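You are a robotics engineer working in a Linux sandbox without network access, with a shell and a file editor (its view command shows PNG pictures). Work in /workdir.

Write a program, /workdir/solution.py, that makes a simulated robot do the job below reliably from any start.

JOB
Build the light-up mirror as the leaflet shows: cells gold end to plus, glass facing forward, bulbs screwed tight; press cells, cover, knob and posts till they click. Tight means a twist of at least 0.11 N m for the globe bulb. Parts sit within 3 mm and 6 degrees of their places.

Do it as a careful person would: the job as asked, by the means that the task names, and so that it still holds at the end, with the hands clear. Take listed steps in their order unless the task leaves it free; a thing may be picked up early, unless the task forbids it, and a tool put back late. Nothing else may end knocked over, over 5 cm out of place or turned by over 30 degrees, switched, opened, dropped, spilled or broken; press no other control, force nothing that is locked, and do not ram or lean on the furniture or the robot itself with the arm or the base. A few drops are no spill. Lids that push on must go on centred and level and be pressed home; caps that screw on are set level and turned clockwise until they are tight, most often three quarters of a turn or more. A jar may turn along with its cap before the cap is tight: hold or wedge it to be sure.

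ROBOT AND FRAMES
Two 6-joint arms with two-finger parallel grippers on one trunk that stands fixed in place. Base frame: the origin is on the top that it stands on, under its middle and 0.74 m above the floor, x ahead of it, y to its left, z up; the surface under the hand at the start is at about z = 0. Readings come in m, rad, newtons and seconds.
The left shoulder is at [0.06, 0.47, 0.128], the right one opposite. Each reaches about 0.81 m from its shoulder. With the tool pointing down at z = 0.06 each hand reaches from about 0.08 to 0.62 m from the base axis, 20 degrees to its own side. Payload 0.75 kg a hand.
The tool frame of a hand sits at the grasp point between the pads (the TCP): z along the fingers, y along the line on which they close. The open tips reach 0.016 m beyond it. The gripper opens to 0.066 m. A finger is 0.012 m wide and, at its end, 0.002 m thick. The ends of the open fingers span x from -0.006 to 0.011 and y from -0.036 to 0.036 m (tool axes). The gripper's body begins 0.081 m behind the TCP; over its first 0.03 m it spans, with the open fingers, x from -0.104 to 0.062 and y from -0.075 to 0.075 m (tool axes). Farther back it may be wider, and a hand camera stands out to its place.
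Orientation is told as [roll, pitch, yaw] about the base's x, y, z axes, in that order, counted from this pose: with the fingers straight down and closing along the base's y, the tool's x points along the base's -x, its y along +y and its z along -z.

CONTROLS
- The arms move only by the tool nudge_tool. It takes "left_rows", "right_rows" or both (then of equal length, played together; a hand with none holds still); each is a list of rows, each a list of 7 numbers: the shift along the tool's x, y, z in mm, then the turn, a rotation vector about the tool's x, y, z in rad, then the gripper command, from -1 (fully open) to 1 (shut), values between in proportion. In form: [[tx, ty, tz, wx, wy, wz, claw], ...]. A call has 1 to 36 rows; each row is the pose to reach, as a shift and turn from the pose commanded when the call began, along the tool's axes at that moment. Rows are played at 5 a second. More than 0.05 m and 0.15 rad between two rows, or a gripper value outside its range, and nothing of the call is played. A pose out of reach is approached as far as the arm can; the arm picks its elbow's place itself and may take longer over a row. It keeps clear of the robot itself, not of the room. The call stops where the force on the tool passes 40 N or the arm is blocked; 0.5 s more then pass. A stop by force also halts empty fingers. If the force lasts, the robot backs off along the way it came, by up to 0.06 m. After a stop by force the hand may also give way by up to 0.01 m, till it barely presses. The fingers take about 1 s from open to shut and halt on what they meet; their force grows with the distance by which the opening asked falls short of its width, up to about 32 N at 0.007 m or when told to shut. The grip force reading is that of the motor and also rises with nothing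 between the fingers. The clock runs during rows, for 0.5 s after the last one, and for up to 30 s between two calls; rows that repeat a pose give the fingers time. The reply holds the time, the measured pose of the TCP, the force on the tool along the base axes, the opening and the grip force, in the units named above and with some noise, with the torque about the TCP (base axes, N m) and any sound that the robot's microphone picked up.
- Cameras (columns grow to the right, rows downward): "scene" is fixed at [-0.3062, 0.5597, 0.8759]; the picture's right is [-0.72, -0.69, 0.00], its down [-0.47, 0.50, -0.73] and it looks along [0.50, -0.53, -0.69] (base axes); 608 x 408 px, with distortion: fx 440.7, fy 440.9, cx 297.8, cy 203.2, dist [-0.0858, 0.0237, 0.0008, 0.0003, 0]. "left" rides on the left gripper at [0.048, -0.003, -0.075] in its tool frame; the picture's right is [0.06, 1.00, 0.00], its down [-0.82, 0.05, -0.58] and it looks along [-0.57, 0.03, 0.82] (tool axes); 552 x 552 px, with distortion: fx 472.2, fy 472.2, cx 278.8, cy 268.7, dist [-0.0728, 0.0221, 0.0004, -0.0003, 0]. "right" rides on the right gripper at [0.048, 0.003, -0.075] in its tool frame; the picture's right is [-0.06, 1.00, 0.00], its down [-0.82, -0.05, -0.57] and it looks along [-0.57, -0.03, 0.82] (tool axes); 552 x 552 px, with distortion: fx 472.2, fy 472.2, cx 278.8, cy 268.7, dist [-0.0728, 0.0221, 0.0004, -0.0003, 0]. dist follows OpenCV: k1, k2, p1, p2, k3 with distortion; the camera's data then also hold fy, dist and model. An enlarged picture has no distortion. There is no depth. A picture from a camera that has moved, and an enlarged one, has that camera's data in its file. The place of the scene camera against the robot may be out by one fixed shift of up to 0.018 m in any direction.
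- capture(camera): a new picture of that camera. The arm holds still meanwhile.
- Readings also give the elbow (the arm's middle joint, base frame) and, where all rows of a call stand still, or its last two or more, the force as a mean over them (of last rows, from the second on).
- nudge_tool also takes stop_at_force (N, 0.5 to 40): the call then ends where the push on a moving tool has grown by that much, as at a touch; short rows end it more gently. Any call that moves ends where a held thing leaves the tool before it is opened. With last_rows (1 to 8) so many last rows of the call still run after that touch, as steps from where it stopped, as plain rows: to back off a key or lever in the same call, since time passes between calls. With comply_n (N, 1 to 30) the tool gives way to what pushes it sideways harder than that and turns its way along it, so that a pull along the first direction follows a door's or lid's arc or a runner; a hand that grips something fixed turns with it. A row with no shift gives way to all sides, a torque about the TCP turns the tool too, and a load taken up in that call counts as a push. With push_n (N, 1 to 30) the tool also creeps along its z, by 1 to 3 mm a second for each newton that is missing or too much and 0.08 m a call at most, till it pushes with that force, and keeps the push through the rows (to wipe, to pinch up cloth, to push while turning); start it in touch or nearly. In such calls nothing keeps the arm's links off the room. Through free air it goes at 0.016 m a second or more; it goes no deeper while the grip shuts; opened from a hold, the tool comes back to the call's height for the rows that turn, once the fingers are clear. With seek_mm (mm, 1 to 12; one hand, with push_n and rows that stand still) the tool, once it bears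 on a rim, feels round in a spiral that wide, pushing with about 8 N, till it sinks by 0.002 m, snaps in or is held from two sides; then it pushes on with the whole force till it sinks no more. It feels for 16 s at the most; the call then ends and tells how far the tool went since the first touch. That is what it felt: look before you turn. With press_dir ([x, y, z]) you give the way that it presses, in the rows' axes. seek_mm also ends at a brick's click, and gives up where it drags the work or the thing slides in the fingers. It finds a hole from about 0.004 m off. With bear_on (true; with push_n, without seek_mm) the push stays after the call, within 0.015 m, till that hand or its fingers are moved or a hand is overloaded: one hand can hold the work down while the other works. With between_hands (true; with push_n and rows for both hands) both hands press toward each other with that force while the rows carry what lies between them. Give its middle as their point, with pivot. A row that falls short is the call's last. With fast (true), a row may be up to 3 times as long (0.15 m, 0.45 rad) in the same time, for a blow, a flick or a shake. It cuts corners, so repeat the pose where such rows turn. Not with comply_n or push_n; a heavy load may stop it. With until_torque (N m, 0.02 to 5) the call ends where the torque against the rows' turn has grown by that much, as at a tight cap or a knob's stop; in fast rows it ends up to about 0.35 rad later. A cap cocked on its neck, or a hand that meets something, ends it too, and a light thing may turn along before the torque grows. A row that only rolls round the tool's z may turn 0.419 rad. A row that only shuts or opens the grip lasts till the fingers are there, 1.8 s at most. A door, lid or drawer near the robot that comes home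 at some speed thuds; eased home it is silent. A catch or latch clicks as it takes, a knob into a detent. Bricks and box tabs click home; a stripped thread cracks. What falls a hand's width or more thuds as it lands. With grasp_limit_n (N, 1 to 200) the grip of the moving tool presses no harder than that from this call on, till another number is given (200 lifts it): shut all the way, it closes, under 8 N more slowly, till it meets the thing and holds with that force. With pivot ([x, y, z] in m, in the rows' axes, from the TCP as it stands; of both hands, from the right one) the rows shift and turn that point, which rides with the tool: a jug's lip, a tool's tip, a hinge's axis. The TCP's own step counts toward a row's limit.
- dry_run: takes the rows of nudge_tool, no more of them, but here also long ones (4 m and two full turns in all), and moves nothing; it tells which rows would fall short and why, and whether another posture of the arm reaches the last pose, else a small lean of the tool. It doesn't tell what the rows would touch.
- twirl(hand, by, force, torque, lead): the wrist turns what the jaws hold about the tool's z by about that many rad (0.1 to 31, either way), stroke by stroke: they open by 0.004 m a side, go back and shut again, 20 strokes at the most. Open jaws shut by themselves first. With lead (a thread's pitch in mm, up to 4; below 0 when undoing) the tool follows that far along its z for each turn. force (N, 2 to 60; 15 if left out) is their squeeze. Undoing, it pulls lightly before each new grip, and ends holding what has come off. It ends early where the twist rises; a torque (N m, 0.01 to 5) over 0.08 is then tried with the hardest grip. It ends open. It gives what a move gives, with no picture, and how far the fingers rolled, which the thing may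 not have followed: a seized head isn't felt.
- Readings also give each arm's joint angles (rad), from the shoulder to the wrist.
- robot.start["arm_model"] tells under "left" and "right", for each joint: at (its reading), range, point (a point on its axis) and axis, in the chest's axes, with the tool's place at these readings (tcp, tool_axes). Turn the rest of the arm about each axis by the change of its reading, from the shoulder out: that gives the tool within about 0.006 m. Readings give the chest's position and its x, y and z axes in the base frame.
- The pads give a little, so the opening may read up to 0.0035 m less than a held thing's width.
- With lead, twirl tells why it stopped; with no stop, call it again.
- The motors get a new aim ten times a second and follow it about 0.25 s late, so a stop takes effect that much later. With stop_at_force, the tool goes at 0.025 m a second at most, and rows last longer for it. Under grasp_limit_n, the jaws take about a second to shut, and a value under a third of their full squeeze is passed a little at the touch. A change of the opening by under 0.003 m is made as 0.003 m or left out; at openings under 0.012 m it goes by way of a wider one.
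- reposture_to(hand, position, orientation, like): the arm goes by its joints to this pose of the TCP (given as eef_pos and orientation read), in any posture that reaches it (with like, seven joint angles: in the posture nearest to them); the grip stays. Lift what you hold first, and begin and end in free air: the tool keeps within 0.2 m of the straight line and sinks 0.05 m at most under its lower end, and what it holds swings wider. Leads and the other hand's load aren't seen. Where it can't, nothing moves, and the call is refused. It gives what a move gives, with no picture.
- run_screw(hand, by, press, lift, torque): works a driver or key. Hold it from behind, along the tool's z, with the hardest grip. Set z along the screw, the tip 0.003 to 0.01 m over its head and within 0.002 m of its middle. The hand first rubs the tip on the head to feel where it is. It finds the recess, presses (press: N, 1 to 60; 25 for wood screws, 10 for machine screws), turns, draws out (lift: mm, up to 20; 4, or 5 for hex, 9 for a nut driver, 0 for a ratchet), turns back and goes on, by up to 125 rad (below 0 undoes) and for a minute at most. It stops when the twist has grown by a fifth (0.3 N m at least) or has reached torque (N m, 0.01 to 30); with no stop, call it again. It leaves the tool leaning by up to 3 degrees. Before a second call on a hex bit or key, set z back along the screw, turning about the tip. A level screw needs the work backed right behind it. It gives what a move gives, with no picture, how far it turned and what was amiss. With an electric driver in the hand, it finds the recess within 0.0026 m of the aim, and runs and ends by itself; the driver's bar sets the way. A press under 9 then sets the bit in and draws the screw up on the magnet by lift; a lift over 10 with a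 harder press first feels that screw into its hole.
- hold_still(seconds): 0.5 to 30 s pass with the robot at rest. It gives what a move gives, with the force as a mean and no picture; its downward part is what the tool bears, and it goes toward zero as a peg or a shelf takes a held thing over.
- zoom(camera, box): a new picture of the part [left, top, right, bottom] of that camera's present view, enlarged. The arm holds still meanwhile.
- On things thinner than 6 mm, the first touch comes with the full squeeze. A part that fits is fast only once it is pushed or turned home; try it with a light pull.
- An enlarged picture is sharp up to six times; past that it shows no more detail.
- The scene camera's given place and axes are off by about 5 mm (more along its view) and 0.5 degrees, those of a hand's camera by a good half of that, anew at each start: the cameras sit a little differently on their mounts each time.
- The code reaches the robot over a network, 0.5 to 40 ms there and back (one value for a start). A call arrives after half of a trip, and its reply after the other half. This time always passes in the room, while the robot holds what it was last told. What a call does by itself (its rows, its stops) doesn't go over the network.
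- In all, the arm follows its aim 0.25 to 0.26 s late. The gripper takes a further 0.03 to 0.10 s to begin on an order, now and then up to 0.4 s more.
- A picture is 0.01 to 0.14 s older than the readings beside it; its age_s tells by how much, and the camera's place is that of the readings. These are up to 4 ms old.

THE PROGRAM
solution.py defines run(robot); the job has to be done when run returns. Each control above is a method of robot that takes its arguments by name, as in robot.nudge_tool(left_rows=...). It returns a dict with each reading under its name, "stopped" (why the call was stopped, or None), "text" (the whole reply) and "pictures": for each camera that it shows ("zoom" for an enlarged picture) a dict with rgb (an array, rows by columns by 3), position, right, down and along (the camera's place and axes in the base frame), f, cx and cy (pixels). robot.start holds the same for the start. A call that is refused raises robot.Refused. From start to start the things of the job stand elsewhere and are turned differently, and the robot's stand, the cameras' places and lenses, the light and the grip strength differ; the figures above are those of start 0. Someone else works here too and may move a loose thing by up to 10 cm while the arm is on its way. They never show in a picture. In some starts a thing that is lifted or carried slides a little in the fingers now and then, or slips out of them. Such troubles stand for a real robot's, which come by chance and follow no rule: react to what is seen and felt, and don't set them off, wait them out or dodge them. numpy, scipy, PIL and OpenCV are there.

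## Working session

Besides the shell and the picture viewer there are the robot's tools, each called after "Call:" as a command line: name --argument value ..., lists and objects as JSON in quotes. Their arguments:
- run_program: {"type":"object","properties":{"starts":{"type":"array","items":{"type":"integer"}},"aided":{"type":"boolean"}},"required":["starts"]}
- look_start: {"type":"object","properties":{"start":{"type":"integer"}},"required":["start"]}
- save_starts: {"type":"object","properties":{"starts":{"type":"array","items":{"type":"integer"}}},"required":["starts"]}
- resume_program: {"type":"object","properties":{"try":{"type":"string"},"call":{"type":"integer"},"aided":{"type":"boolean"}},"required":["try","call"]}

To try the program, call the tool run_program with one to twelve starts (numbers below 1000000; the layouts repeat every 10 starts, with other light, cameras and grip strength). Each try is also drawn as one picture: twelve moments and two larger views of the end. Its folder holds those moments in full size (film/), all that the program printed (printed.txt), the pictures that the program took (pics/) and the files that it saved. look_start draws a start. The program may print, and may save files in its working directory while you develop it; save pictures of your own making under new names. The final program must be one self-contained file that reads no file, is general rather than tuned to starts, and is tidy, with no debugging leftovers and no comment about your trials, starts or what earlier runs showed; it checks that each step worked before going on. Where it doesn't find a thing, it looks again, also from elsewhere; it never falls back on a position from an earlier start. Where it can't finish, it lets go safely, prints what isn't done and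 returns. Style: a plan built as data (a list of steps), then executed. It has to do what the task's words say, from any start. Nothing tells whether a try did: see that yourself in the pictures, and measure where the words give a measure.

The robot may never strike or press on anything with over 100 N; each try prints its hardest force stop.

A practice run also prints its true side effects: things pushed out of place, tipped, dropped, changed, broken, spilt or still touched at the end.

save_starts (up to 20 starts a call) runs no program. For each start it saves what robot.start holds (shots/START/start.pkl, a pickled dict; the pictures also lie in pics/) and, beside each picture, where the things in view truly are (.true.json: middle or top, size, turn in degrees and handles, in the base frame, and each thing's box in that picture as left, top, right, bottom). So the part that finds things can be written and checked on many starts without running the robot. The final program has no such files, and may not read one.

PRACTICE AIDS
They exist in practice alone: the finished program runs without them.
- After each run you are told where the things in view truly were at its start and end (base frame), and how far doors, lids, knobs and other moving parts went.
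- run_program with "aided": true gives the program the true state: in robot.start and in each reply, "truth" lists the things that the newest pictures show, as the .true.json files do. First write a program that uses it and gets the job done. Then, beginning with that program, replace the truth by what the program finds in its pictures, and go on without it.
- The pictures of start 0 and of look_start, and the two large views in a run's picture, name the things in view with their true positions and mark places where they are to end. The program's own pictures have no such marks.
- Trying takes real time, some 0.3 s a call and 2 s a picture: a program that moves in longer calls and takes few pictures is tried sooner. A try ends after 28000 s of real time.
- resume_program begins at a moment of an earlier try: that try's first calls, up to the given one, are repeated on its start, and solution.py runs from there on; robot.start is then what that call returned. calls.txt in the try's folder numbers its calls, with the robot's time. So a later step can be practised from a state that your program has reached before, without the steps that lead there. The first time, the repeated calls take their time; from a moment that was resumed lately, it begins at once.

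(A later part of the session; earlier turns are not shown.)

View /workdir/runs/047_start147/film.png

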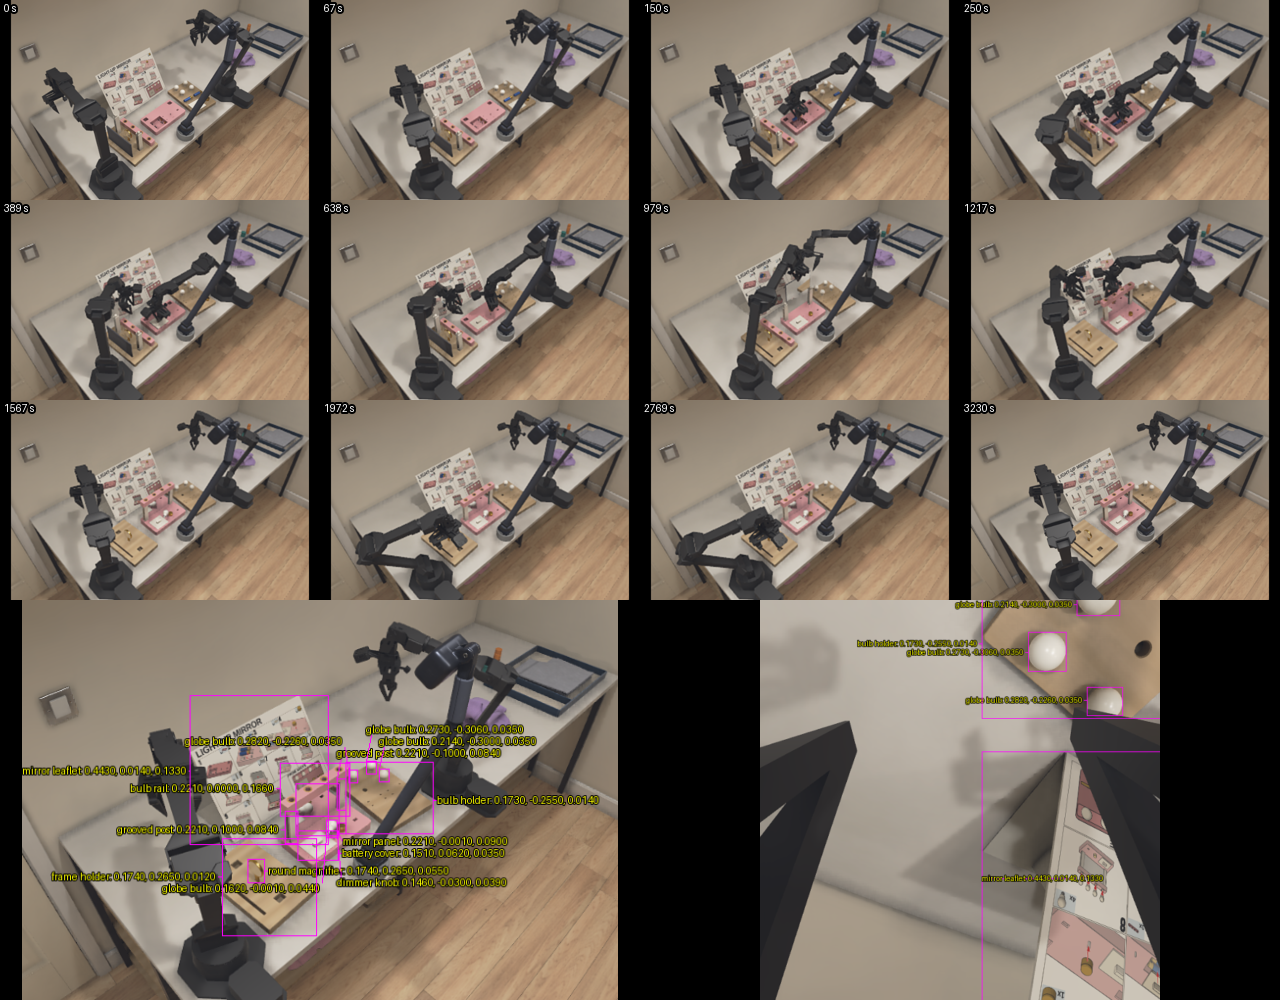

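```bash
cd /workdir; cat src/s5_job.py
```

```text
# ---------------------------------------------------------------- the plan

@dataclass(frozen=True)
class Kind:
    """How a kind of part is held and fitted."""
    holds: tuple            # the points that the fingers may close on, the best first
    width: float            # how wide the part is there
    lift: float             # how far it must rise to leave its tray
    depth: float            # how far above its seat it first meets what takes it
    marks: tuple            # the points of it that must find their way in
    shy: float = 3.0        # how far above its seat it may stop before it is pressed
    play: float = 0.8       # how far the marks may be off for a try
    headings: tuple = (90, -90)
    turns: tuple = (0,)     # turns about z that leave the part the same
    deep: float = 0.0       # how far the middle of the pads goes past the point that they close on
    room: tuple = (9, 7)    # how far each finger stands off it on taking it and at the seat
    askew: float = 90.0     # by how many degrees it may lean as it is put in

    @cached_property
    def grasps(self):
        """Poses of the tool in the part's frame, each with a cost."""
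        return [(1.5 * rank, pointing(hold, heading, lean) @ pose(Z * self.deep - PADS))
                for (rank, hold), lean, heading in product(enumerate(self.holds), LEANS, self.headings)]


ROUND, FOOT = tuple(range(0, 360, 30)), ((0, 0, 0),)
KINDS = {
    "cell": Kind(((0, 0, 0), (0, 18, 0), (0, -18, 0)), 18, 25, 23, ((0, -32, 0), (0, 32, 0)), 7, deep=-4, room=(9, 2)),
    "cover": Kind(((0, 0, 18),), 12, 20, 6, ((0, -40, 0), (0, 40, 0)), turns=(0, 180)),
    "knob": Kind(((0, 0, 8),), 26, 25, 11, FOOT, headings=ROUND, deep=-3),
    "post": Kind(((0, 0, 122), (0, 0, 80)), 22, 35, 24, FOOT, 6, headings=(90, -90, 0, 180), turns=(0, 180)),
    "mirror": Kind(((0, 0, 97),), 6, 35, 131, ((0, -92, 0), (0, 92, 0)), play=1.2),
    "rail": Kind(((0, 0, 14), (0, 50, 14), (0, -50, 14)), 32, 20, 11, ((0, -100, 0), (0, 100, 0)), turns=(0, 180)),
    "bulb": Kind(((0, 0, 40.5),), 33, 35, 7.5, FOOT, 4, headings=ROUND, turns=ROUND, deep=7.5, askew=5),
    "magnifier": Kind(((0, 0, 70.2),), 56, 35, 24, FOOT, headings=(0, 180), deep=12, room=(5, 5), askew=5),
}
LEANS = (0, 10, 18, 26, -15, -25, 35, -35, 45, -45, 55, -55, 65, -65, 90, -90, 135, -135, 180)


@dataclass(frozen=True)
class Step:
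    action: str             # "press" till it clicks, "set" in, or "screw" tight
    part: str
    host: str
    seat: tuple             # where the part ends, in its host's frame


PLAN = [
    Step("press", "cell", "plinth", (-9.5, 62, 15)),
    Step("press", "cell", "plinth", (-40.5, 62, 15)),
    Step("press", "cover", "plinth", (-25, 62, 24)),
    Step("press", "knob", "plinth", (-30, -30, 30.5)),
    Step("press", "post", "plinth", (45, -100, 6)),
    Step("press", "post", "plinth", (45, 100, 6)),
    Step("set", "mirror", "plinth", (45, 0, 30)),
    Step("set", "rail", "plinth", (45, 0, 150.2)),
    *[Step(action, "bulb", "rail", (0, y, z))
      for y in (93, 31, -31, -93) for action, z in (("set", 23.5), ("screw", 15.4))],
    Step("set", "magnifier", "plinth", (-30, -92, 6)),
]


def lay_out(cell):
    """Puts the kit into the cell: the plinth, and the parts as they come in their two trays."""
    snug, lying = spread((0.6, 0.6, 0.15), (0.4, 0.4, 0.8)), spread((1, 1, 0.15), (0.2, 0.2, 1))
    plinth = cell.add("plinth", plinth_shape())
    small, large = cell.add("bulb tray", tray_shape()), cell.add("frame tray", tray_shape(half_y=88, top=24))
    for y in (43, -43):
        cell.add("cell", cell_shape(), small, pose((-14, y, 31)), lying)
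    cell.add("cover", cover_shape(), small, pose((-88, 35, 22)), lying)
    cell.add("knob", knob_shape(), small, pose((-88, -55, 22)), lying)
    for x in (45, 105):
        for y in (40, -40):
            cell.add("bulb", bulb_shape(), small, pose((x, y, 6)), snug)
    for x in (85, -85):
        cell.add("post", post_shape(), large, pose((x, 0, 6)), snug)
    cell.add("mirror", mirror_shape(), large, pose((0, 62, 6), Z * 90 * DEG), snug)
    cell.add("rail", rail_shape(), large, pose((0, -62, 24), Z * 90 * DEG), lying)
    cell.add("magnifier", magnifier_shape(), large, pose((0, 0, 6), Z * 90 * DEG), snug)
    cell.holders = [plinth, small, large]


# ---------------------------------------------------------------- doing a step

@dataclass
class Way:
    """A way to take a part somewhere."""
    cost: float
    arm: Arm
    grasp: np.ndarray       # the tool's pose in the part's frame
    opening: float
    end: np.ndarray


def fingertip(tool):
    """The height of the lowest corner of the fingertips."""
    return apply(tool, TIPS)[2] - 6 * abs(tool[2, 0])


def slant(tool):
    """How awkward it is that the fingers do not point straight down."""
    sway, down = abs(tool[2, 1]), min(1, -tool[2, 2])
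    return 3 * np.arccos(down) + 6 * sway if sway < 0.55 and down > 0.4 else np.inf


def strain(arm, tool, rise, gap):
    """How awkward it is for an arm to come down by rise to that pose of its tool."""
    if (low := arm.solve(tool, margin=0.08)) is None or (high := arm.solve(raised(tool, rise), low, 0.08)) is None:
        return np.inf
    if (gaps := np.array([gap(low), gap(high)])).min() < -0.5:
        return np.inf
    return slant(tool) + abs(low[5]) / 2 + (12 - gaps).clip(0).sum() / 8 + 2 * max(0, 0.9 - high[2])


GRIPPED = spread(1, (0.5, 1, 0.7))      # how a part may shift as the pads close on it
LET_GO = spread(1, 1)
GLOBE = (0, 0, 40.5)
STROKE = 2.8        # rad of one turn of the wrist
TWIST = 0.35        # N m that a bulb must take; 0.11 are asked for
TRIES = 9


class Fitting:
    """One part's way to its seat."""

    def __init__(self, cell, action, part, host, seat):
        self.cell, self.vision, self.kind = cell, cell.vision, KINDS[part.name]
        self.action, self.part, self.host, self.seat = action, part, host, seat
        self.depth, self.turns, self.askew = self.kind.depth, self.kind.turns, self.kind.askew
        self.arm = self.grasp = self.home = None
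        self.finished, self.upright, self.tries, self.failed = False, True, 0, []

    @property
    def done(self):
        return self.finished and self.part.parent is self.host and self.over_seat

    @property
    def over_seat(self):
        return norm(self.misses()[:, :2], axis=1).max() < 12

    @property
    def seated(self):
        return norm(self.misses()[:, :2], axis=1).max() < 4 and abs(self.misses()[:, 2]).max() < max(4, self.kind.shy)

    @property
    def held(self):
        return self.arm is not None and self.part.parent is self.arm

    @property
    def gripped(self):
        return self.arm.width > max(1.2, self.kind.width / 2)

    def attempt(self):
        """Goes on from where the part is now."""
        self.tries += 1
        try:
            if self.tries > 1:
                self.recover()
            if self.action != "screw":
                self.bring()
            elif self.over_seat:
                self.screw()
            else:
                raise Trouble("it is not in its socket")
        except Lost:
            raise
        except (Trouble, self.cell.robot.Refused) as trouble:
            note(traceback.format_exc())
            print(f"{self.part.name}: {trouble}")
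        if self.tries >= TRIES and not self.done:
            raise Trouble(f"the {self.part.name} cannot be fitted")

    def bring(self):
        if self.held and not self.choose_seat():
            self.put_back()
        if not self.held and not self.seated:
            if not (way := self.way_to_seat(self.part.pose)):
                if not self.rearrange():
                    self.shove()
                return
            self.seat, self.upright = inverse(self.host.pose) @ way.end, True
            self.fetch(way)
        if self.held:
            self.insert()
            if self.action == "press":
                self.arm.bear_down(self.part.pose[:3, 3], lambda: self.clicked() or self.height() < -1.2)
            self.release()
        if self.part.parent is not self.host:
            self.part.hang(self.host, self.part.pose, LET_GO)
        if self.action == "press" and not self.clicked():
            self.push_home()
        self.finished = True
        self.cell.heard.clear()

    def recover(self):
        """Finds out, after a trouble, where the part and its host are.
        Of the poses that look alike, the part is taken to have the one that is turned least."""
        part, before = self.part, self.part.pose
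        self.free_hand()
        self.cell.find(self.host if self.held else part, not self.held)
        turns = range(0, 360, 3) if part.shape.axis is Z and part.shape.round_about(part.pose, Z) else self.turns
        turn = max(turns, key=lambda turn: np.trace(inverse(before) @ part.pose @ turned(Z, turn * DEG)))
        if turn:
            part.hang(part.parent, part.pose @ turned(Z, turn * DEG), spread(0.7, 2))

    def free_hand(self):
        """Lifts the part clear, or takes the fingers off it if it is in its seat or no longer between them."""
        arm, part = self.arm, self.part
        if self.held:
            arm.grip(0)
            if self.gripped and not self.seated:
                self.lift()
                return
            part.hang(self.host if self.gripped else self.cell.table, part.pose, LET_GO)
            part.known = self.gripped
        if arm is not None and norm(arm.pose[:3, 3] - part.middle) < 120:
            if arm.width > 1.2:
                arm.grip(max(arm.width, self.kind.width + 2 * self.kind.room[1]))
            with suppress(NoWay):
                arm.rise(35)
            arm.grip(OPEN)

    def abandon(self):
        self.free_hand()
        if self.held:
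            self.put_back()

    def put_back(self):
        """Puts the part back where it came from."""
        back = Fitting(self.cell, "set", self.part, *self.home)
        back.arm, back.grasp, back.home, back.depth = self.arm, self.grasp, self.home, self.kind.lift - 15
        back.turns, back.askew = (0,), 90
        back.choose_seat()
        try:
            back.insert()
        except NoWay:
            raise
        except Trouble:
            back.descend()
        back.let_go(self.part.pose, LET_GO)

    # taking

    def spares(self, grasp):
        """Whether the hand, behind its fingers, stays clear of the part."""
        centres, radii = apply(grasp, HAND_BALLS[:, :3]), HAND_BALLS[:, 3]
        return all((solid.gap(centres) > radii).all() for solid in self.part.shape.solids)

    def grasps(self, place):
        """The tool poses that hold the part where it has that pose, clear of what it lies on, each with a cost."""
        floor = apply(place, self.part.shape.corners())[:, 2].min() + 1.5
        for cost, grasp in self.kind.grasps:
            if slant(tool := place @ grasp) < np.inf and self.spares(grasp):
                tool = tool @ pose(Z * max(0, floor - fingertip(tool)) / tool[2, 2])
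                same = sum(abs(apply(tool - other, AROUND)).max() < 9 for other in self.failed)
                alike = sum(norm(apply(tool - other, PALM)) < 12 for other in self.failed)
                if same < 2:
                    yield cost + same + 0.6 * alike, tool

    def best_way(self, place, ends, rise):
        """The least awkward way to take the part from place and lower it by rise to one of these poses, or None.
        The more a pose is turned from the first, the more it costs."""
        kind, cell, motion = self.kind, self.cell, ends[0] @ inverse(place)
        grasps = [(cost + slant(tool) + slant(motion @ tool), cost, tool) for cost, tool in self.grasps(place)]
        turning = [0.6 * norm(rotation_vector(inverse(end) @ ends[0])) for end in ends]
        nested = any(norm((host.pose @ nest - place)[:3, 3]) < 20 for host, nest in cell.nests[self.part.name])
        for (room, tips), arm in product(((kind.room[0], True), (3, not nested)), cell.nearest_arms(place)):
            best = Way(np.inf, arm, None, kind.width + 2 * room, None)
            at_start = cell.gauge(arm, [self.part], best.opening, alone=True, tips=tips)
            at_end = cell.gauge(arm, [self.part], kind.width + 4, alone=True, tips=False)
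            for least, cost, tool in sorted(grasps, key=first):
                if least < best.cost and (cost := cost + strain(arm, tool, kind.lift + 10, at_start)) < best.cost:
                    grasp = inverse(place) @ tool
                    for end, extra in zip(ends, turning):
                        if (total := cost + strain(arm, end @ grasp, rise, at_end) + extra) < best.cost:
                            best.cost, best.grasp, best.end = total, grasp, end
            if best.cost < np.inf:
                return best
        return None

    def way_to_seat(self, place):
        ends = [self.host.pose @ self.seat @ turned(Z, turn * DEG) for turn in self.turns]
        return self.best_way(place, ends, self.depth + 40)

    def rearrange(self):
        """Lays the part down in a place from which there is a way to its seat. Tells whether it could."""
        part, offers = self.part, []
        if not self.best_way(part.pose, [part.pose], 0):
            return False
        for holder, place in islice(self.cell.free_places(part), 200):
            if (way := self.best_way(part.pose, [place], 40)) and (onward := self.way_to_seat(place)):
                offers.append((way.cost + 2 * onward.cost, way, holder))
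            if len(offers) == 6:
                break
        if offers:
            _, way, holder = min(offers, key=first)
            note("rearrange", len(offers), holder.name, show(way.end))
            self.fetch(way)
            self.home = holder, inverse(holder.pose) @ way.end
            self.put_back()
        return bool(offers)

    def shoves(self):
        """Ways to push the part, with shut fingers, along what it lies on to where it has more room."""
        cell, part = self.cell, self.part
        points, floor = apply(part.pose, part.shape.outline(AFAR)[0][::4]), cell.heights(part.middle[None])[0]
        distances = cell.clearance([part, cell.holder_under(part.middle)])
        gaps = {arm: cell.gauge(arm, [part], 0, alone=True) for arm in cell.arms}
        lengths = np.arange(0, 200, 10)
        for along in circle(0, 1, Z, 48)[0]:
            rooms = np.array([distances(points + along * length).min() for length in lengths])
            free = np.minimum.accumulate(rooms) > min(0, rooms[0]) - 2
            free &= (lengths > 20) & (rooms > 12) & (cell.heights(part.middle + np.outer(lengths, along)) <= floor)
            costs = np.where(free, lengths / 40 + (30 - rooms).clip(0) / 4, np.inf)
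            ahead, aside = ((points - part.middle) @ axis for axis in (along, np.cross(Z, along)))
            behind = part.middle + along * (ahead[abs(aside) < 14].min(initial=0) - 12)
            behind[2] = max(floor + 3, part.middle[2] - 2)
            for arm, heading, lean in product(cell.arms, ROUND, (0, 25)) if free.any() else ():
< truncated lines 321-359 >
...it was")
        arm.grip(opening)
        for _ in range(3):
            arm.steady(above(top), 1.0)
            if not self.vision.look(arm.camera, part.middle, 150)[part].good:
                raise Trouble("it is not where it was")
            note("fetch miss", arm.pose[:3, 3] - above(top)[:3, 3])
            if norm((arm.pose - above(top))[:2, 3]) < 1.3:
                break
        arm.rise(above(0)[2, 3] - arm.pose[2, 3], 4)
        note("at grasp", arm.pose[:3, 3] - above(0)[:3, 3])
        if arm.pose[2, 3] > above(0)[2, 3] + 2:
            arm.rise(above(0)[2, 3] - arm.pose[2, 3], 2)
        if norm((arm.pose - above(0))[:3, 3]) > 4.5:
            raise Trouble("the fingers did not get round it")

    def take(self, force=200):
        self.arm.grip(0, force)
        if not 0.8 * self.kind.width - 1 < self.arm.width < self.kind.width + 2.5:
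            raise Trouble("the fingers missed it")

    def fetch(self, way):
        part, self.arm, self.grasp = self.part, way.arm, way.grasp
        note("grasp", way.arm.side, f"{np.arccos(-(part.pose @ way.grasp)[2, 2].clip(-1)) / DEG:.0f}/{np.arccos(-(way.end @ way.grasp)[2, 2].clip(-1)) / DEG:.0f}", way.cost, way.opening, show(way.grasp), show(self.seat))
        self.failed.append(part.pose @ way.grasp)
        self.close_in(way.opening)
        self.take()
        self.failed.pop()
        if part.parent in self.cell.holders:
            part.parent.loosen(FLAT / 2)
        if not self.over_seat:
            self.home = part.parent, inverse(part.parent.pose) @ part.pose
        part.hang(self.arm, part.pose, GRIPPED * (1 if self.tries == 1 else 2.5), self.arm.pads)
        self.lift()
        self.check_hold(self.arm.camera)

    def lift(self):
        """Lifts the part clear of its seat, or of whatever else it stands in."""
        if self.over_seat:
            height = self.depth + 10 - self.height()
        else:
            holder, place = self.home
            height = self.kind.lift + (holder.pose @ place - self.part.pose)[2, 3]
        if height > 0:
            self.arm.rise(height)

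    def check_hold(self, camera, focus=None, span=None):
        """Looks how the part sits between the pads now."""
        part, arm = self.part, self.arm
        if not self.gripped:
            raise Trouble("it slipped out of the fingers")
        picture = self.vision.snap(camera, focus, span)
        part.loosen(SLIDE * (0.7, 1.5, 1, 1, 1, 0.8), arm.pads)
        sights = self.vision.fit(picture) if camera is arm.camera else self.vision.follow_held(picture, part, arm.pads)
        note("held", arm.width, show(inverse(part.pose) @ arm.pose @ inverse(self.grasp)))
        return sights

    # putting in

    def above_seat(self, height):
        """The tool pose that holds the part that high above its seat: upright, or else with the hand as it took it."""
        seat, tool = self.host.pose @ self.seat, inverse(self.part.pose) @ self.arm.pose
        if self.upright:
            return raised(seat @ tool, height)
        misses = apply(seat @ self.grasp @ inverse(tool), self.kind.marks) - apply(seat, self.kind.marks)
        return pose(-np.r_[misses[:, :2].mean(0), misses[:, 2].min() - height]) @ seat @ self.grasp

    def choose_seat(self):
        """Finds a turn of the seat that can be reached with the part as it sits in the fingers now."""
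        gap, seat = self.cell.gauge(self.arm, [self.part], alone=True, tips=False), self.seat
        may_lean = (self.grasp @ inverse(self.arm.pose) @ self.part.pose)[2, 2] > np.cos(self.askew * DEG)
        for self.upright, turn in product((True, False) if may_lean else (True,), self.turns):
            self.seat = seat @ turned(Z, turn * DEG)
            if strain(self.arm, self.above_seat(0), self.depth + 25, lambda joints: gap(joints) + 2) < np.inf:
                return True
        self.seat = seat
        return False

    def misses(self):
        """How far each of the part's marks is from where it belongs."""
        return apply(self.part.pose, self.kind.marks) - apply(self.host.pose @ self.seat, self.kind.marks)

    def height(self):
        return self.misses()[:, 2].max()

    def watch(self, height):
        """Lets the free hand's camera see the part's marks, at about that height, against the host."""
        camera, place = self.cell.other(self.arm).camera, raised(self.host.pose @ self.seat, height + 6)
        length = norm(self.kind.marks[0])
        views = [(place[:3, 3], 90 + length)] if length < 50 else [(mark, 90) for mark in apply(place, self.kind.marks)]
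        return [self.vision.look(camera, *view) for view in views]

    def oversee(self):
        """Makes sure, with the free hand's camera, of the part in the hand and of its host."""
        camera, place = self.cell.other(self.arm).camera, (self.host.pose @ self.seat)[:3, 3] + Z * (self.depth + 10)
        sights = self.check_hold(camera, place, 220 + norm(self.kind.marks[0]))
        if sights[self.host].length > 150 and not sights[self.host].good and self.tries < 5:
            raise Trouble(f"the {self.host.name} is not where it was")

    def viewpoints(self):
        """Takes the free hand from one place to the next from which it sees the seat."""
        target = (self.host.pose @ self.seat)[:3, 3] + Z * (self.depth + 10)
        others = [self.arm.solve(self.above_seat(height)) for height in (0, self.depth + 30)]
        others = [joints for joints in others if joints is not None]
        for _ in range(2):
            for _ in self.cell.tour(self.cell.other(self.arm), target, [self.part], 6, others=others):
                self.oversee()
                self.watch(self.height())
                yield

    def hover(self, offset):
        """Holds the part just above its seat, shifted by offset. Tells whether the pictures bear that out."""
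        for _ in range(3):
            if not self.choose_seat():
                raise Trouble("it sits askew in the fingers")
            marks = apply(inverse(self.arm.pose) @ self.part.pose, self.kind.marks)
            self.arm.steady(pose(offset) @ self.above_seat(self.depth + 3), self.kind.play, marks)
            self.part.loosen(spread(0.2, 0.15), self.arm.pads)
            doubtful = any(sights[self.part].doubtful for sights in self.watch(self.depth))
            note("hover", self.misses().ravel(), "DOUBT" * doubtful)
            if doubtful:
                self.oversee()
            elif norm((self.misses() - offset)[:, :2], axis=1).max() < self.kind.play + 0.3:
                break
        return not doubtful

    def insert(self):
        """Tries, from ever other views and in the end a little off the aim, till the part goes down into its seat."""
        arm = self.arm
        arm.travel(self.above_seat(self.depth + 25))
        self.check_hold(arm.camera)
        self.vision.look(self.cell.scene, self.part.middle, 260)
        viewpoints = self.viewpoints()
        next(viewpoints, None)
        arm.settle(self.above_seat(self.depth + 10))
        self.cell.heard.clear()
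        for attempt in range(10):
            next(viewpoints, None)
            offset = 0.3 * max(0, attempt - 3) * np.array([np.cos(2.4 * attempt), np.sin(2.4 * attempt), 0])
            if not self.hover(offset) and attempt < 3:
                continue
            freely = self.descend()
            self.host.loosen(FLAT * (self.host is not self.cell.table))
            if self.clicked():
                return
            self.oversee()
            note("lowered", self.misses().ravel())
            if self.height() < max(self.kind.shy + 2.5 * freely, self.depth / 10):
                return
            self.lift()
        raise Trouble("it would not go in")

    def descend(self):
        """Lowers the part bit by bit, till it is at its seat, is held up or begins to buckle aside.
        Tells whether it went freely."""
        start = self.misses()
        while (height := self.misses()[:, 2].mean()) > 0.8 and not self.clicked():
            inside, bearing = height < self.depth - 8, self.arm.bearing()
            if bearing > (11 if inside else 7) or (bearing > 2 and abs(self.misses() - start)[:, :2].max() > 3.5):
                break
            self.arm.rise(-min(height + 1, 14 if inside and bearing < 4 else 6), 3.5)
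            note("  down", self.misses().ravel(), self.arm.bearing(), self.cell.heard)
        freely = self.arm.bearing() < 4
        self.arm.ease()
        return freely

    def heard(self, *words):
        return any(word in sound for sound in self.cell.heard for word in words)

    def clicked(self):
        return self.action == "press" and self.heard("snap", "click")

    def push_home(self):
        """Presses the part home from above, with shut fingers."""
        arm, top = self.arm, apply(self.part.pose, Z * self.part.shape.corners()[:, 2].max())
        gap = self.cell.gauge(arm, [self.part], 0, alone=True, tips=False)
        tools = [pointing(top, heading, lean) @ pose(-TIPS) for heading in ROUND for lean in (0, 10, 20)]
        tool = min(tools, key=lambda tool: strain(arm, tool, 25, gap))
        self.cell.withdraw(self.cell.other(arm))
        arm.grip(0)
        arm.travel(raised(tool, 25))
        arm.steady(raised(tool, self.kind.shy + 2), 1.5)
        arm.rise(tool[2, 3] - arm.pose[2, 3] - 1, 2)
        arm.bear_down(apply(tool, TIPS), self.clicked, 31 + 2 * self.tries)
        arm.rise(25)
        arm.grip(OPEN)
        if not self.clicked():
            raise Trouble("it did not click")
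        self.part.hang(self.host, self.host.pose @ self.seat, LET_GO / 2)

    def let_go(self, place, deviation):
        """Opens the fingers, draws them off the part and looks at it."""
        part, arm = self.part, self.arm
        part.hang(self.host, place, deviation)
        for thing in {self.host, self.cell.holders[0]} - {self.cell.table}:
            thing.loosen(FLAT / 3)
        arm.grip(self.kind.width + 2 * self.kind.room[1])
        arm.rise(self.headroom(arm.pose) + 10)
        arm.grip(OPEN)
        return self.vision.look(arm.camera)

    def release(self):
        sights = [self.let_go(self.host.pose @ self.seat, LET_GO), *self.watch(0)]
        note("left", show(inverse(self.host.pose @ self.seat) @ self.part.pose))
        seen = self.seated and any(sight[self.part].sure for sight in sights)
        if not self.clicked() and (self.heard("thud") or not seen):
            raise Trouble("it did not stay in its seat")

    # screwing

    def screw(self):
        """Turns the part, stroke by stroke and following it down, till it takes a twist of TWIST."""
        part = self.part
        self.arm = arm = self.cell.nearest_arms(part.pose)[0]
        outward = np.arctan2(*(part.pose[:3, 3] - arm.pivots[0])[1::-1]) / DEG
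        self.grasp = inverse(part.pose) @ pointing(apply(part.pose, GLOBE) + Z * 4, outward)
        self.close_in(self.kind.width + 2 * self.kind.room[0])
        to_go = self.height() + 1
        part.loosen(spread((0, 0, 3), 0))
        arm.roll(-STROKE / 2)
        for stroke in range(12):
            self.take(16)
            free = arm.roll(STROKE, np.clip(to_go - 1.3 * stroke, 0, 1.3), 0.1, until_torque=0.15)
            note(tell(self, "stroke"))
            if not free:
                break
            arm.grip(self.kind.width + 9)
            arm.roll(-STROKE)
        self.take()
        tight = not free and arm.twist(TWIST)
        note(tell(self, f"tight {tight}"))
        sight = self.let_go(raised(self.host.pose @ self.seat, 2), spread((0.5, 0.5, 3), 1))[part]
        note("screwed", show(inverse(self.host.pose @ self.seat) @ part.pose))
        self.finished = tight and sight.good and self.height() < 4
        if not self.finished:
            raise Trouble("it is not yet tight")


# ---------------------------------------------------------------- doing the job

def learn(cell, arm, needed):
    """Lets a hand learn its errors by seeing the holders from several sides. Tells how well the views agree."""
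    plinth, *trays = cell.holders
    tray, matches = min(trays, key=lambda t: norm(t.pose[:3, 3] - arm.pivots[0])), []
    cell.calibrate(arm)
    for holder, count, distances in ((plinth, 1, (330, 290)), (plinth, 3, (230, 280)), (tray, 2, (310, 360))):
        for _ in cell.tour(arm, apply(holder.pose, Z * 30), [holder], count, distances, (45, 60, 75), 45):
            matches.append(cell.pin(cell.vision.snap(arm.camera), holder, needed))
    note("learnt", arm.side, np.array(matches), arm.offsets.error / DEG, arm.base.error, arm.camera.link.error * (1, 1, 1, 57, 57, 57), "cast", np.median(arm.camera.casts, 0), np.median(cell.scene.casts, 0))
    cell.withdraw(arm)
    return np.mean(sorted(matches)[:3])


def get_bearings(cell):
    """Finds the holders, and has each arm learn its errors."""
    plinth = cell.holders[0]
    cell.survey()
    leaflet = [(x, y, z) for x, z in ((160, 0), (400, 0), (400, 275), (285, 275)) for y in (-220, 220)]
    cell.backdrop = [(plinth.pose, Solid(leaflet))]
    for arm in cell.arms:
        for needed in (0.7, 0.65, 0):
            undo = cell.vision.remember(plinth)
            if learn(cell, arm, needed) > needed:
                break
            undo()


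def assign(cell):
    """Gives each step of the plan its part; a step that screws works on the part of the step before."""
    stock, fittings = list(cell.things), []
    for step in PLAN:
        part = fittings[-1].part if step.action == "screw" else stock.pop([t.name for t in stock].index(step.part))
        host = next(t for t in cell.things if t.name == step.host)
        fittings.append(Fitting(cell, step.action, part, host, pose(step.seat)))
        cell.nests[step.part].append((host, pose(step.seat)))
    return fittings


def work_through(fittings):
    """Always works on the first step that is not done."""
    while not all(fitting.done for fitting in fittings):
        for fitting in fittings:
            fitting.finished = fitting.done
        next(fitting for fitting in fittings if not fitting.finished).attempt()


def clear_hands(cell, fittings):
    """Puts back what is still held, and takes both hands away from the work."""
    moves = [fitting.abandon for fitting in fittings if fitting.tries and not fitting.done]
    for move in moves + [partial(cell.withdraw, arm) for arm in cell.arms]:
        try:
            move()
        except (Trouble, cell.robot.Refused) as trouble:
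            print("on leaving:", trouble)


def run(robot):
    cell = Cell(robot)
    lay_out(cell)
    fittings = assign(cell)
    try:
        get_bearings(cell)
        work_through(fittings)
    except (Trouble, robot.Refused) as trouble:
        print("giving up:", trouble)
    clear_hands(cell, fittings)
    left = [f"{fitting.action} {fitting.part.name}" for fitting in fittings if not fitting.done]
    print("not done: " + ", ".join(left) if left else "the mirror is built")
```

```bash
cd /workdir; awk '{print substr($0,1,170)}' runs/047_start147/calls.txt | sed -n '1,4p;640,800p'; cat /tmp/mont2.py
```

```text
1 0.1 s zoom
2 16.8 s nudge_tool
3 17.8 s hold_still
4 17.8 s zoom
640 1204.5 s nudge_tool
641 1205.6 s hold_still
642 1206.6 s hold_still
643 1206.7 s zoom
644 1206.9 s zoom
645 1213.1 s nudge_tool
646 1216.6 s nudge_tool
647 1217.7 s hold_still
648 1217.7 s zoom
649 1217.9 s zoom
650 1224.0 s nudge_tool
651 1225.1 s hold_still
652 1226.1 s hold_still
653 1226.2 s zoom
654 1230.6 s zoom
655 1235.3 s nudge_tool
656 1236.4 s hold_still
657 1236.4 s zoom
658 1238.0 s nudge_tool
659 1239.1 s nudge_tool
660 1240.3 s nudge_tool
661 1241.4 s nudge_tool
662 1242.4 s nudge_tool
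663 1243.4 s hold_still
664 1243.5 s zoom
665 1246.0 s nudge_tool
666 1252.2 s nudge_tool
667 1253.2 s hold_still
668 1253.3 s zoom
669 1256.1 s hold_still
670 1257.1 s hold_still
671 1257.2 s zoom
672 1261.0 s nudge_tool
673 1264.5 s nudge_tool
674 1265.6 s hold_still
675 1265.6 s zoom
676 1267.0 s nudge_tool
677 1268.1 s nudge_tool
678 1269.1 s nudge_tool
679 1270.0 s nudge_tool
680 1271.0 s nudge_tool
681 1271.9 s nudge_tool
682 1273.0 s hold_still
683 1273.0 s zoom
684 1274.8 s nudge_tool
685 1277.3 s nudge_tool
686 1278.5 s nudge_tool
687 1279.5 s hold_still
688 1279.5 s zoom
689 1280.1 s zoom
690 1281.5 s nudge_tool
691 1282.4 s nudge_tool
692 1287.4 s nudge_tool
693 1291.4 s nudge_tool
694 1292.5 s hold_still
695 1292.5 s zoom
696 1299.5 s nudge_tool
697 1300.6 s hold_still
698 1300.6 s zoom
699 1305.4 s nudge_tool
700 1306.4 s hold_still
701 1306.5 s zoom
702 1307.8 s zoom
703 1313.7 s nudge_tool
704 1314.7 s hold_still
705 1314.8 s zoom
706 1322.2 s nudge_tool
707 1323.2 s hold_still
708 1323.2 s zoom
709 1327.9 s nudge_tool
710 1329.0 s hold_still
711 1329.0 s zoom
712 1329.9 s zoom
713 1361.7 s nudge_tool
714 1362.8 s hold_still
715 1362.8 s zoom
716 1367.0 s nudge_tool
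717 1368.0 s hold_still
718 1368.1 s zoom
719 1375.9 s nudge_tool
720 1377.0 s hold_still
721 1377.0 s zoom
722 1381.7 s nudge_tool
723 1382.7 s hold_still
724 1382.8 s zoom
725 1411.3 s nudge_tool
726 1412.3 s hold_still
727 1412.3 s zoom
728 1418.7 s nudge_tool
729 1419.8 s hold_still
730 1419.8 s zoom
731 1427.9 s nudge_tool
732 1429.0 s hold_still
733 1429.0 s zoom
734 1429.6 s zoom
735 1461.6 s nudge_tool
736 1462.6 s hold_still
737 1462.7 s zoom
738 1466.2 s nudge_tool
739 1467.3 s hold_still
740 1467.3 s zoom
741 1474.7 s nudge_tool
742 1475.7 s hold_still
743 1475.8 s zoom
744 1479.5 s nudge_tool
745 1480.5 s hold_still
746 1480.6 s zoom
747 1516.5 s nudge_tool
748 1517.6 s hold_still
749 1518.6 s hold_still
750 1518.6 s zoom
751 1525.5 s nudge_tool
752 1526.6 s hold_still
753 1526.6 s zoom
754 1530.9 s nudge_tool
755 1532.0 s hold_still
756 1532.0 s zoom
757 1534.2 s zoom
758 1566.9 s nudge_tool
759 1572.4 s nudge_tool
760 1573.4 s hold_still
761 1573.5 s zoom
762 1580.3 s nudge_tool
763 1581.3 s hold_still
764 1581.3 s zoom
765 1586.0 s nudge_tool
766 1587.0 s hold_still
767 1587.1 s zoom
768 1590.2 s nudge_tool
769 1591.3 s hold_still
770 1591.3 s zoom
771 1618.3 s nudge_tool
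772 1619.4 s hold_still
773 1619.4 s zoom
774 1625.1 s nudge_tool
775 1626.1 s hold_still
776 1626.2 s zoom
777 1630.4 s nudge_tool
778 1631.5 s hold_still
779 1631.5 s zoom
780 1633.6 s hold_still
781 1633.6 s zoom
782 1667.5 s nudge_tool
783 1668.5 s hold_still
784 1668.5 s zoom
785 1675.6 s nudge_tool
786 1676.6 s hold_still
787 1676.7 s zoom
788 1682.2 s nudge_tool
789 1683.2 s hold_still
790 1683.2 s zoom
791 1688.2 s nudge_tool
792 1689.3 s hold_still
793 1689.3 s zoom
794 1715.8 s nudge_tool
795 1716.8 s hold_still
796 1716.8 s zoom
797 1723.9 s nudge_tool
798 1724.9 s hold_still
799 1725.0 s zoom
800 1729.1 s nudge_tool
import sys,glob,cv2,numpy as np,re
run,lo,hi=sys.argv[1],int(sys.argv[2]),int(sys.argv[3]); size=int(sys.argv[4]) if len(sys.argv)>4 else 300
fs=[f for _,f in sorted([(int(re.search(r'pics/(\d+)_',f).group(1)),f) for f in glob.glob(f'runs/{run}/pics/*zoom.png')])]
calls=[int(l.split()[0]) for l in open(f'runs/{run}/calls.txt') if l.split()[3]=='zoom']
assert len(fs)==len(calls),(len(fs),len(calls))
ims=[]
for n,f in zip(calls,fs):
    if lo<=n<=hi:
        im=cv2.imread(f); im=cv2.resize(im[::-1,::-1] if im.shape[0]==im.shape[1] else im,(size,size),interpolation=cv2.INTER_AREA).copy(); cv2.putText(im,str(n),(4,16),0,0.6,(0,255,255),2); ims.append(im)
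c=max(1,1500//size)
while len(ims)%c: ims.append(ims[0]*0)
cv2.imwrite('m1.png',np.vstack([np.hstack(ims[i:i+c]) for i in range(0,len(ims),c)]))
```

```bash
cd /workdir; sed -n 318,362p src/s5_job.py; ls runs/047_start147; ls runs/047_start147/pics | sed -n '400,460p' | tr '\n' ' '
```

```text
            behind = part.middle + along * (ahead[abs(aside) < 14].min(initial=0) - 12)
            behind[2] = max(floor + 3, part.middle[2] - 2)
            for arm, heading, lean in product(cell.arms, ROUND, (0, 25)) if free.any() else ():
                tool = pointing(behind, heading, lean) @ pose(-TIPS)
                path = [pose(along * share * (lengths[costs.argmin()] + 8)) @ tool for share in (0, 0.5, 1)]
                yield costs.min() + sum(strain(arm, stop, 40, gaps[arm]) for stop in path), arm, path[0], path[-1]

    def shove(self):
        cost, arm, start, end = min(self.shoves(), key=first, default=(np.inf, None, None, None))
        if cost == np.inf:
            raise Trouble("no grasp is within reach")
        note("shove", cost, arm.side, show(start), show(end))
        self.arm, motion = arm, end @ inverse(start)
        self.cell.withdraw(self.cell.other(arm))
        arm.grip(0)
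        arm.travel(raised(start, 50))
        arm.steady(raised(start, 36), 1.5)
        arm.rise(start[2, 3] - arm.pose[2, 3], 4)
        self.part.known = False
        arm.slide(motion @ arm.pose_at(arm.aim), 3)
        self.part.hang(self.part.parent, motion @ self.part.pose, FLAT)
        arm.rise(50)
        arm.grip(OPEN)

    def headroom(self, tool):
        """How far the tool must rise for its fingertips to be clear above the part."""
        return apply(self.part.pose, self.part.shape.corners())[:, 2].max() - fingertip(tool) + 6

    def close_in(self, opening):
        """Brings the open fingers round the part."""
        part, arm = self.part, self.arm

        def above(height):
            return raised(part.pose @ self.grasp, height)
        top = self.headroom(above(0))
        self.cell.withdraw(self.cell.other(arm))
        arm.grip(OPEN)
        arm.travel(above(top + 25))
        part.loosen(spread((1, 1, 0), (0, 0, 0.4)), pose(part.middle))
        sight = self.vision.follow(self.vision.snap(arm.camera), part, pose(part.middle))[part]
        if not sight.good or (sight.quality < 0.45 and self.tries == 1):
            raise Trouble("it is not as it was")
        arm.grip(opening)
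        for _ in range(3):
            arm.steady(above(top), 1.0)
calls.txt
film
film.png
pics
printed.txt
solution.py
522_zoom.png 527_zoom.json 527_zoom.png 532_zoom.json 532_zoom.png 539_zoom.json 539_zoom.png 542_zoom.json 542_zoom.png 545_zoom.json 545_zoom.png 548_zoom.json 548_zoom.png 550_zoom.json 550_zoom.png 552_zoom.json 552_zoom.png 556_zoom.json 556_zoom.png 558_zoom.json 558_zoom.png 560_zoom.json 560_zoom.png 564_zoom.json 564_zoom.png 566_zoom.json 566_zoom.png 582_zoom.json 582_zoom.png 587_zoom.json 587_zoom.png 589_zoom.json 589_zoom.png 591_zoom.json 591_zoom.png 596_zoom.json 596_zoom.png 602_zoom.json 602_zoom.png 608_zoom.json 608_zoom.png 612_zoom.json 612_zoom.png 613_zoom.json 613_zoom.png 616_zoom.json 616_zoom.png 618_zoom.json 618_zoom.png 620_zoom.json 620_zoom.png 624_zoom.json 624_zoom.png 626_zoom.json 626_zoom.png 629_zoom.json 629_zoom.png 635_zoom.json 635_zoom.png 636_zoom.json 636_zoom.png 
```

```bash
cd /workdir; python /tmp/mont2.py 047_start147 625 712 300
```

```text
(no output)
```

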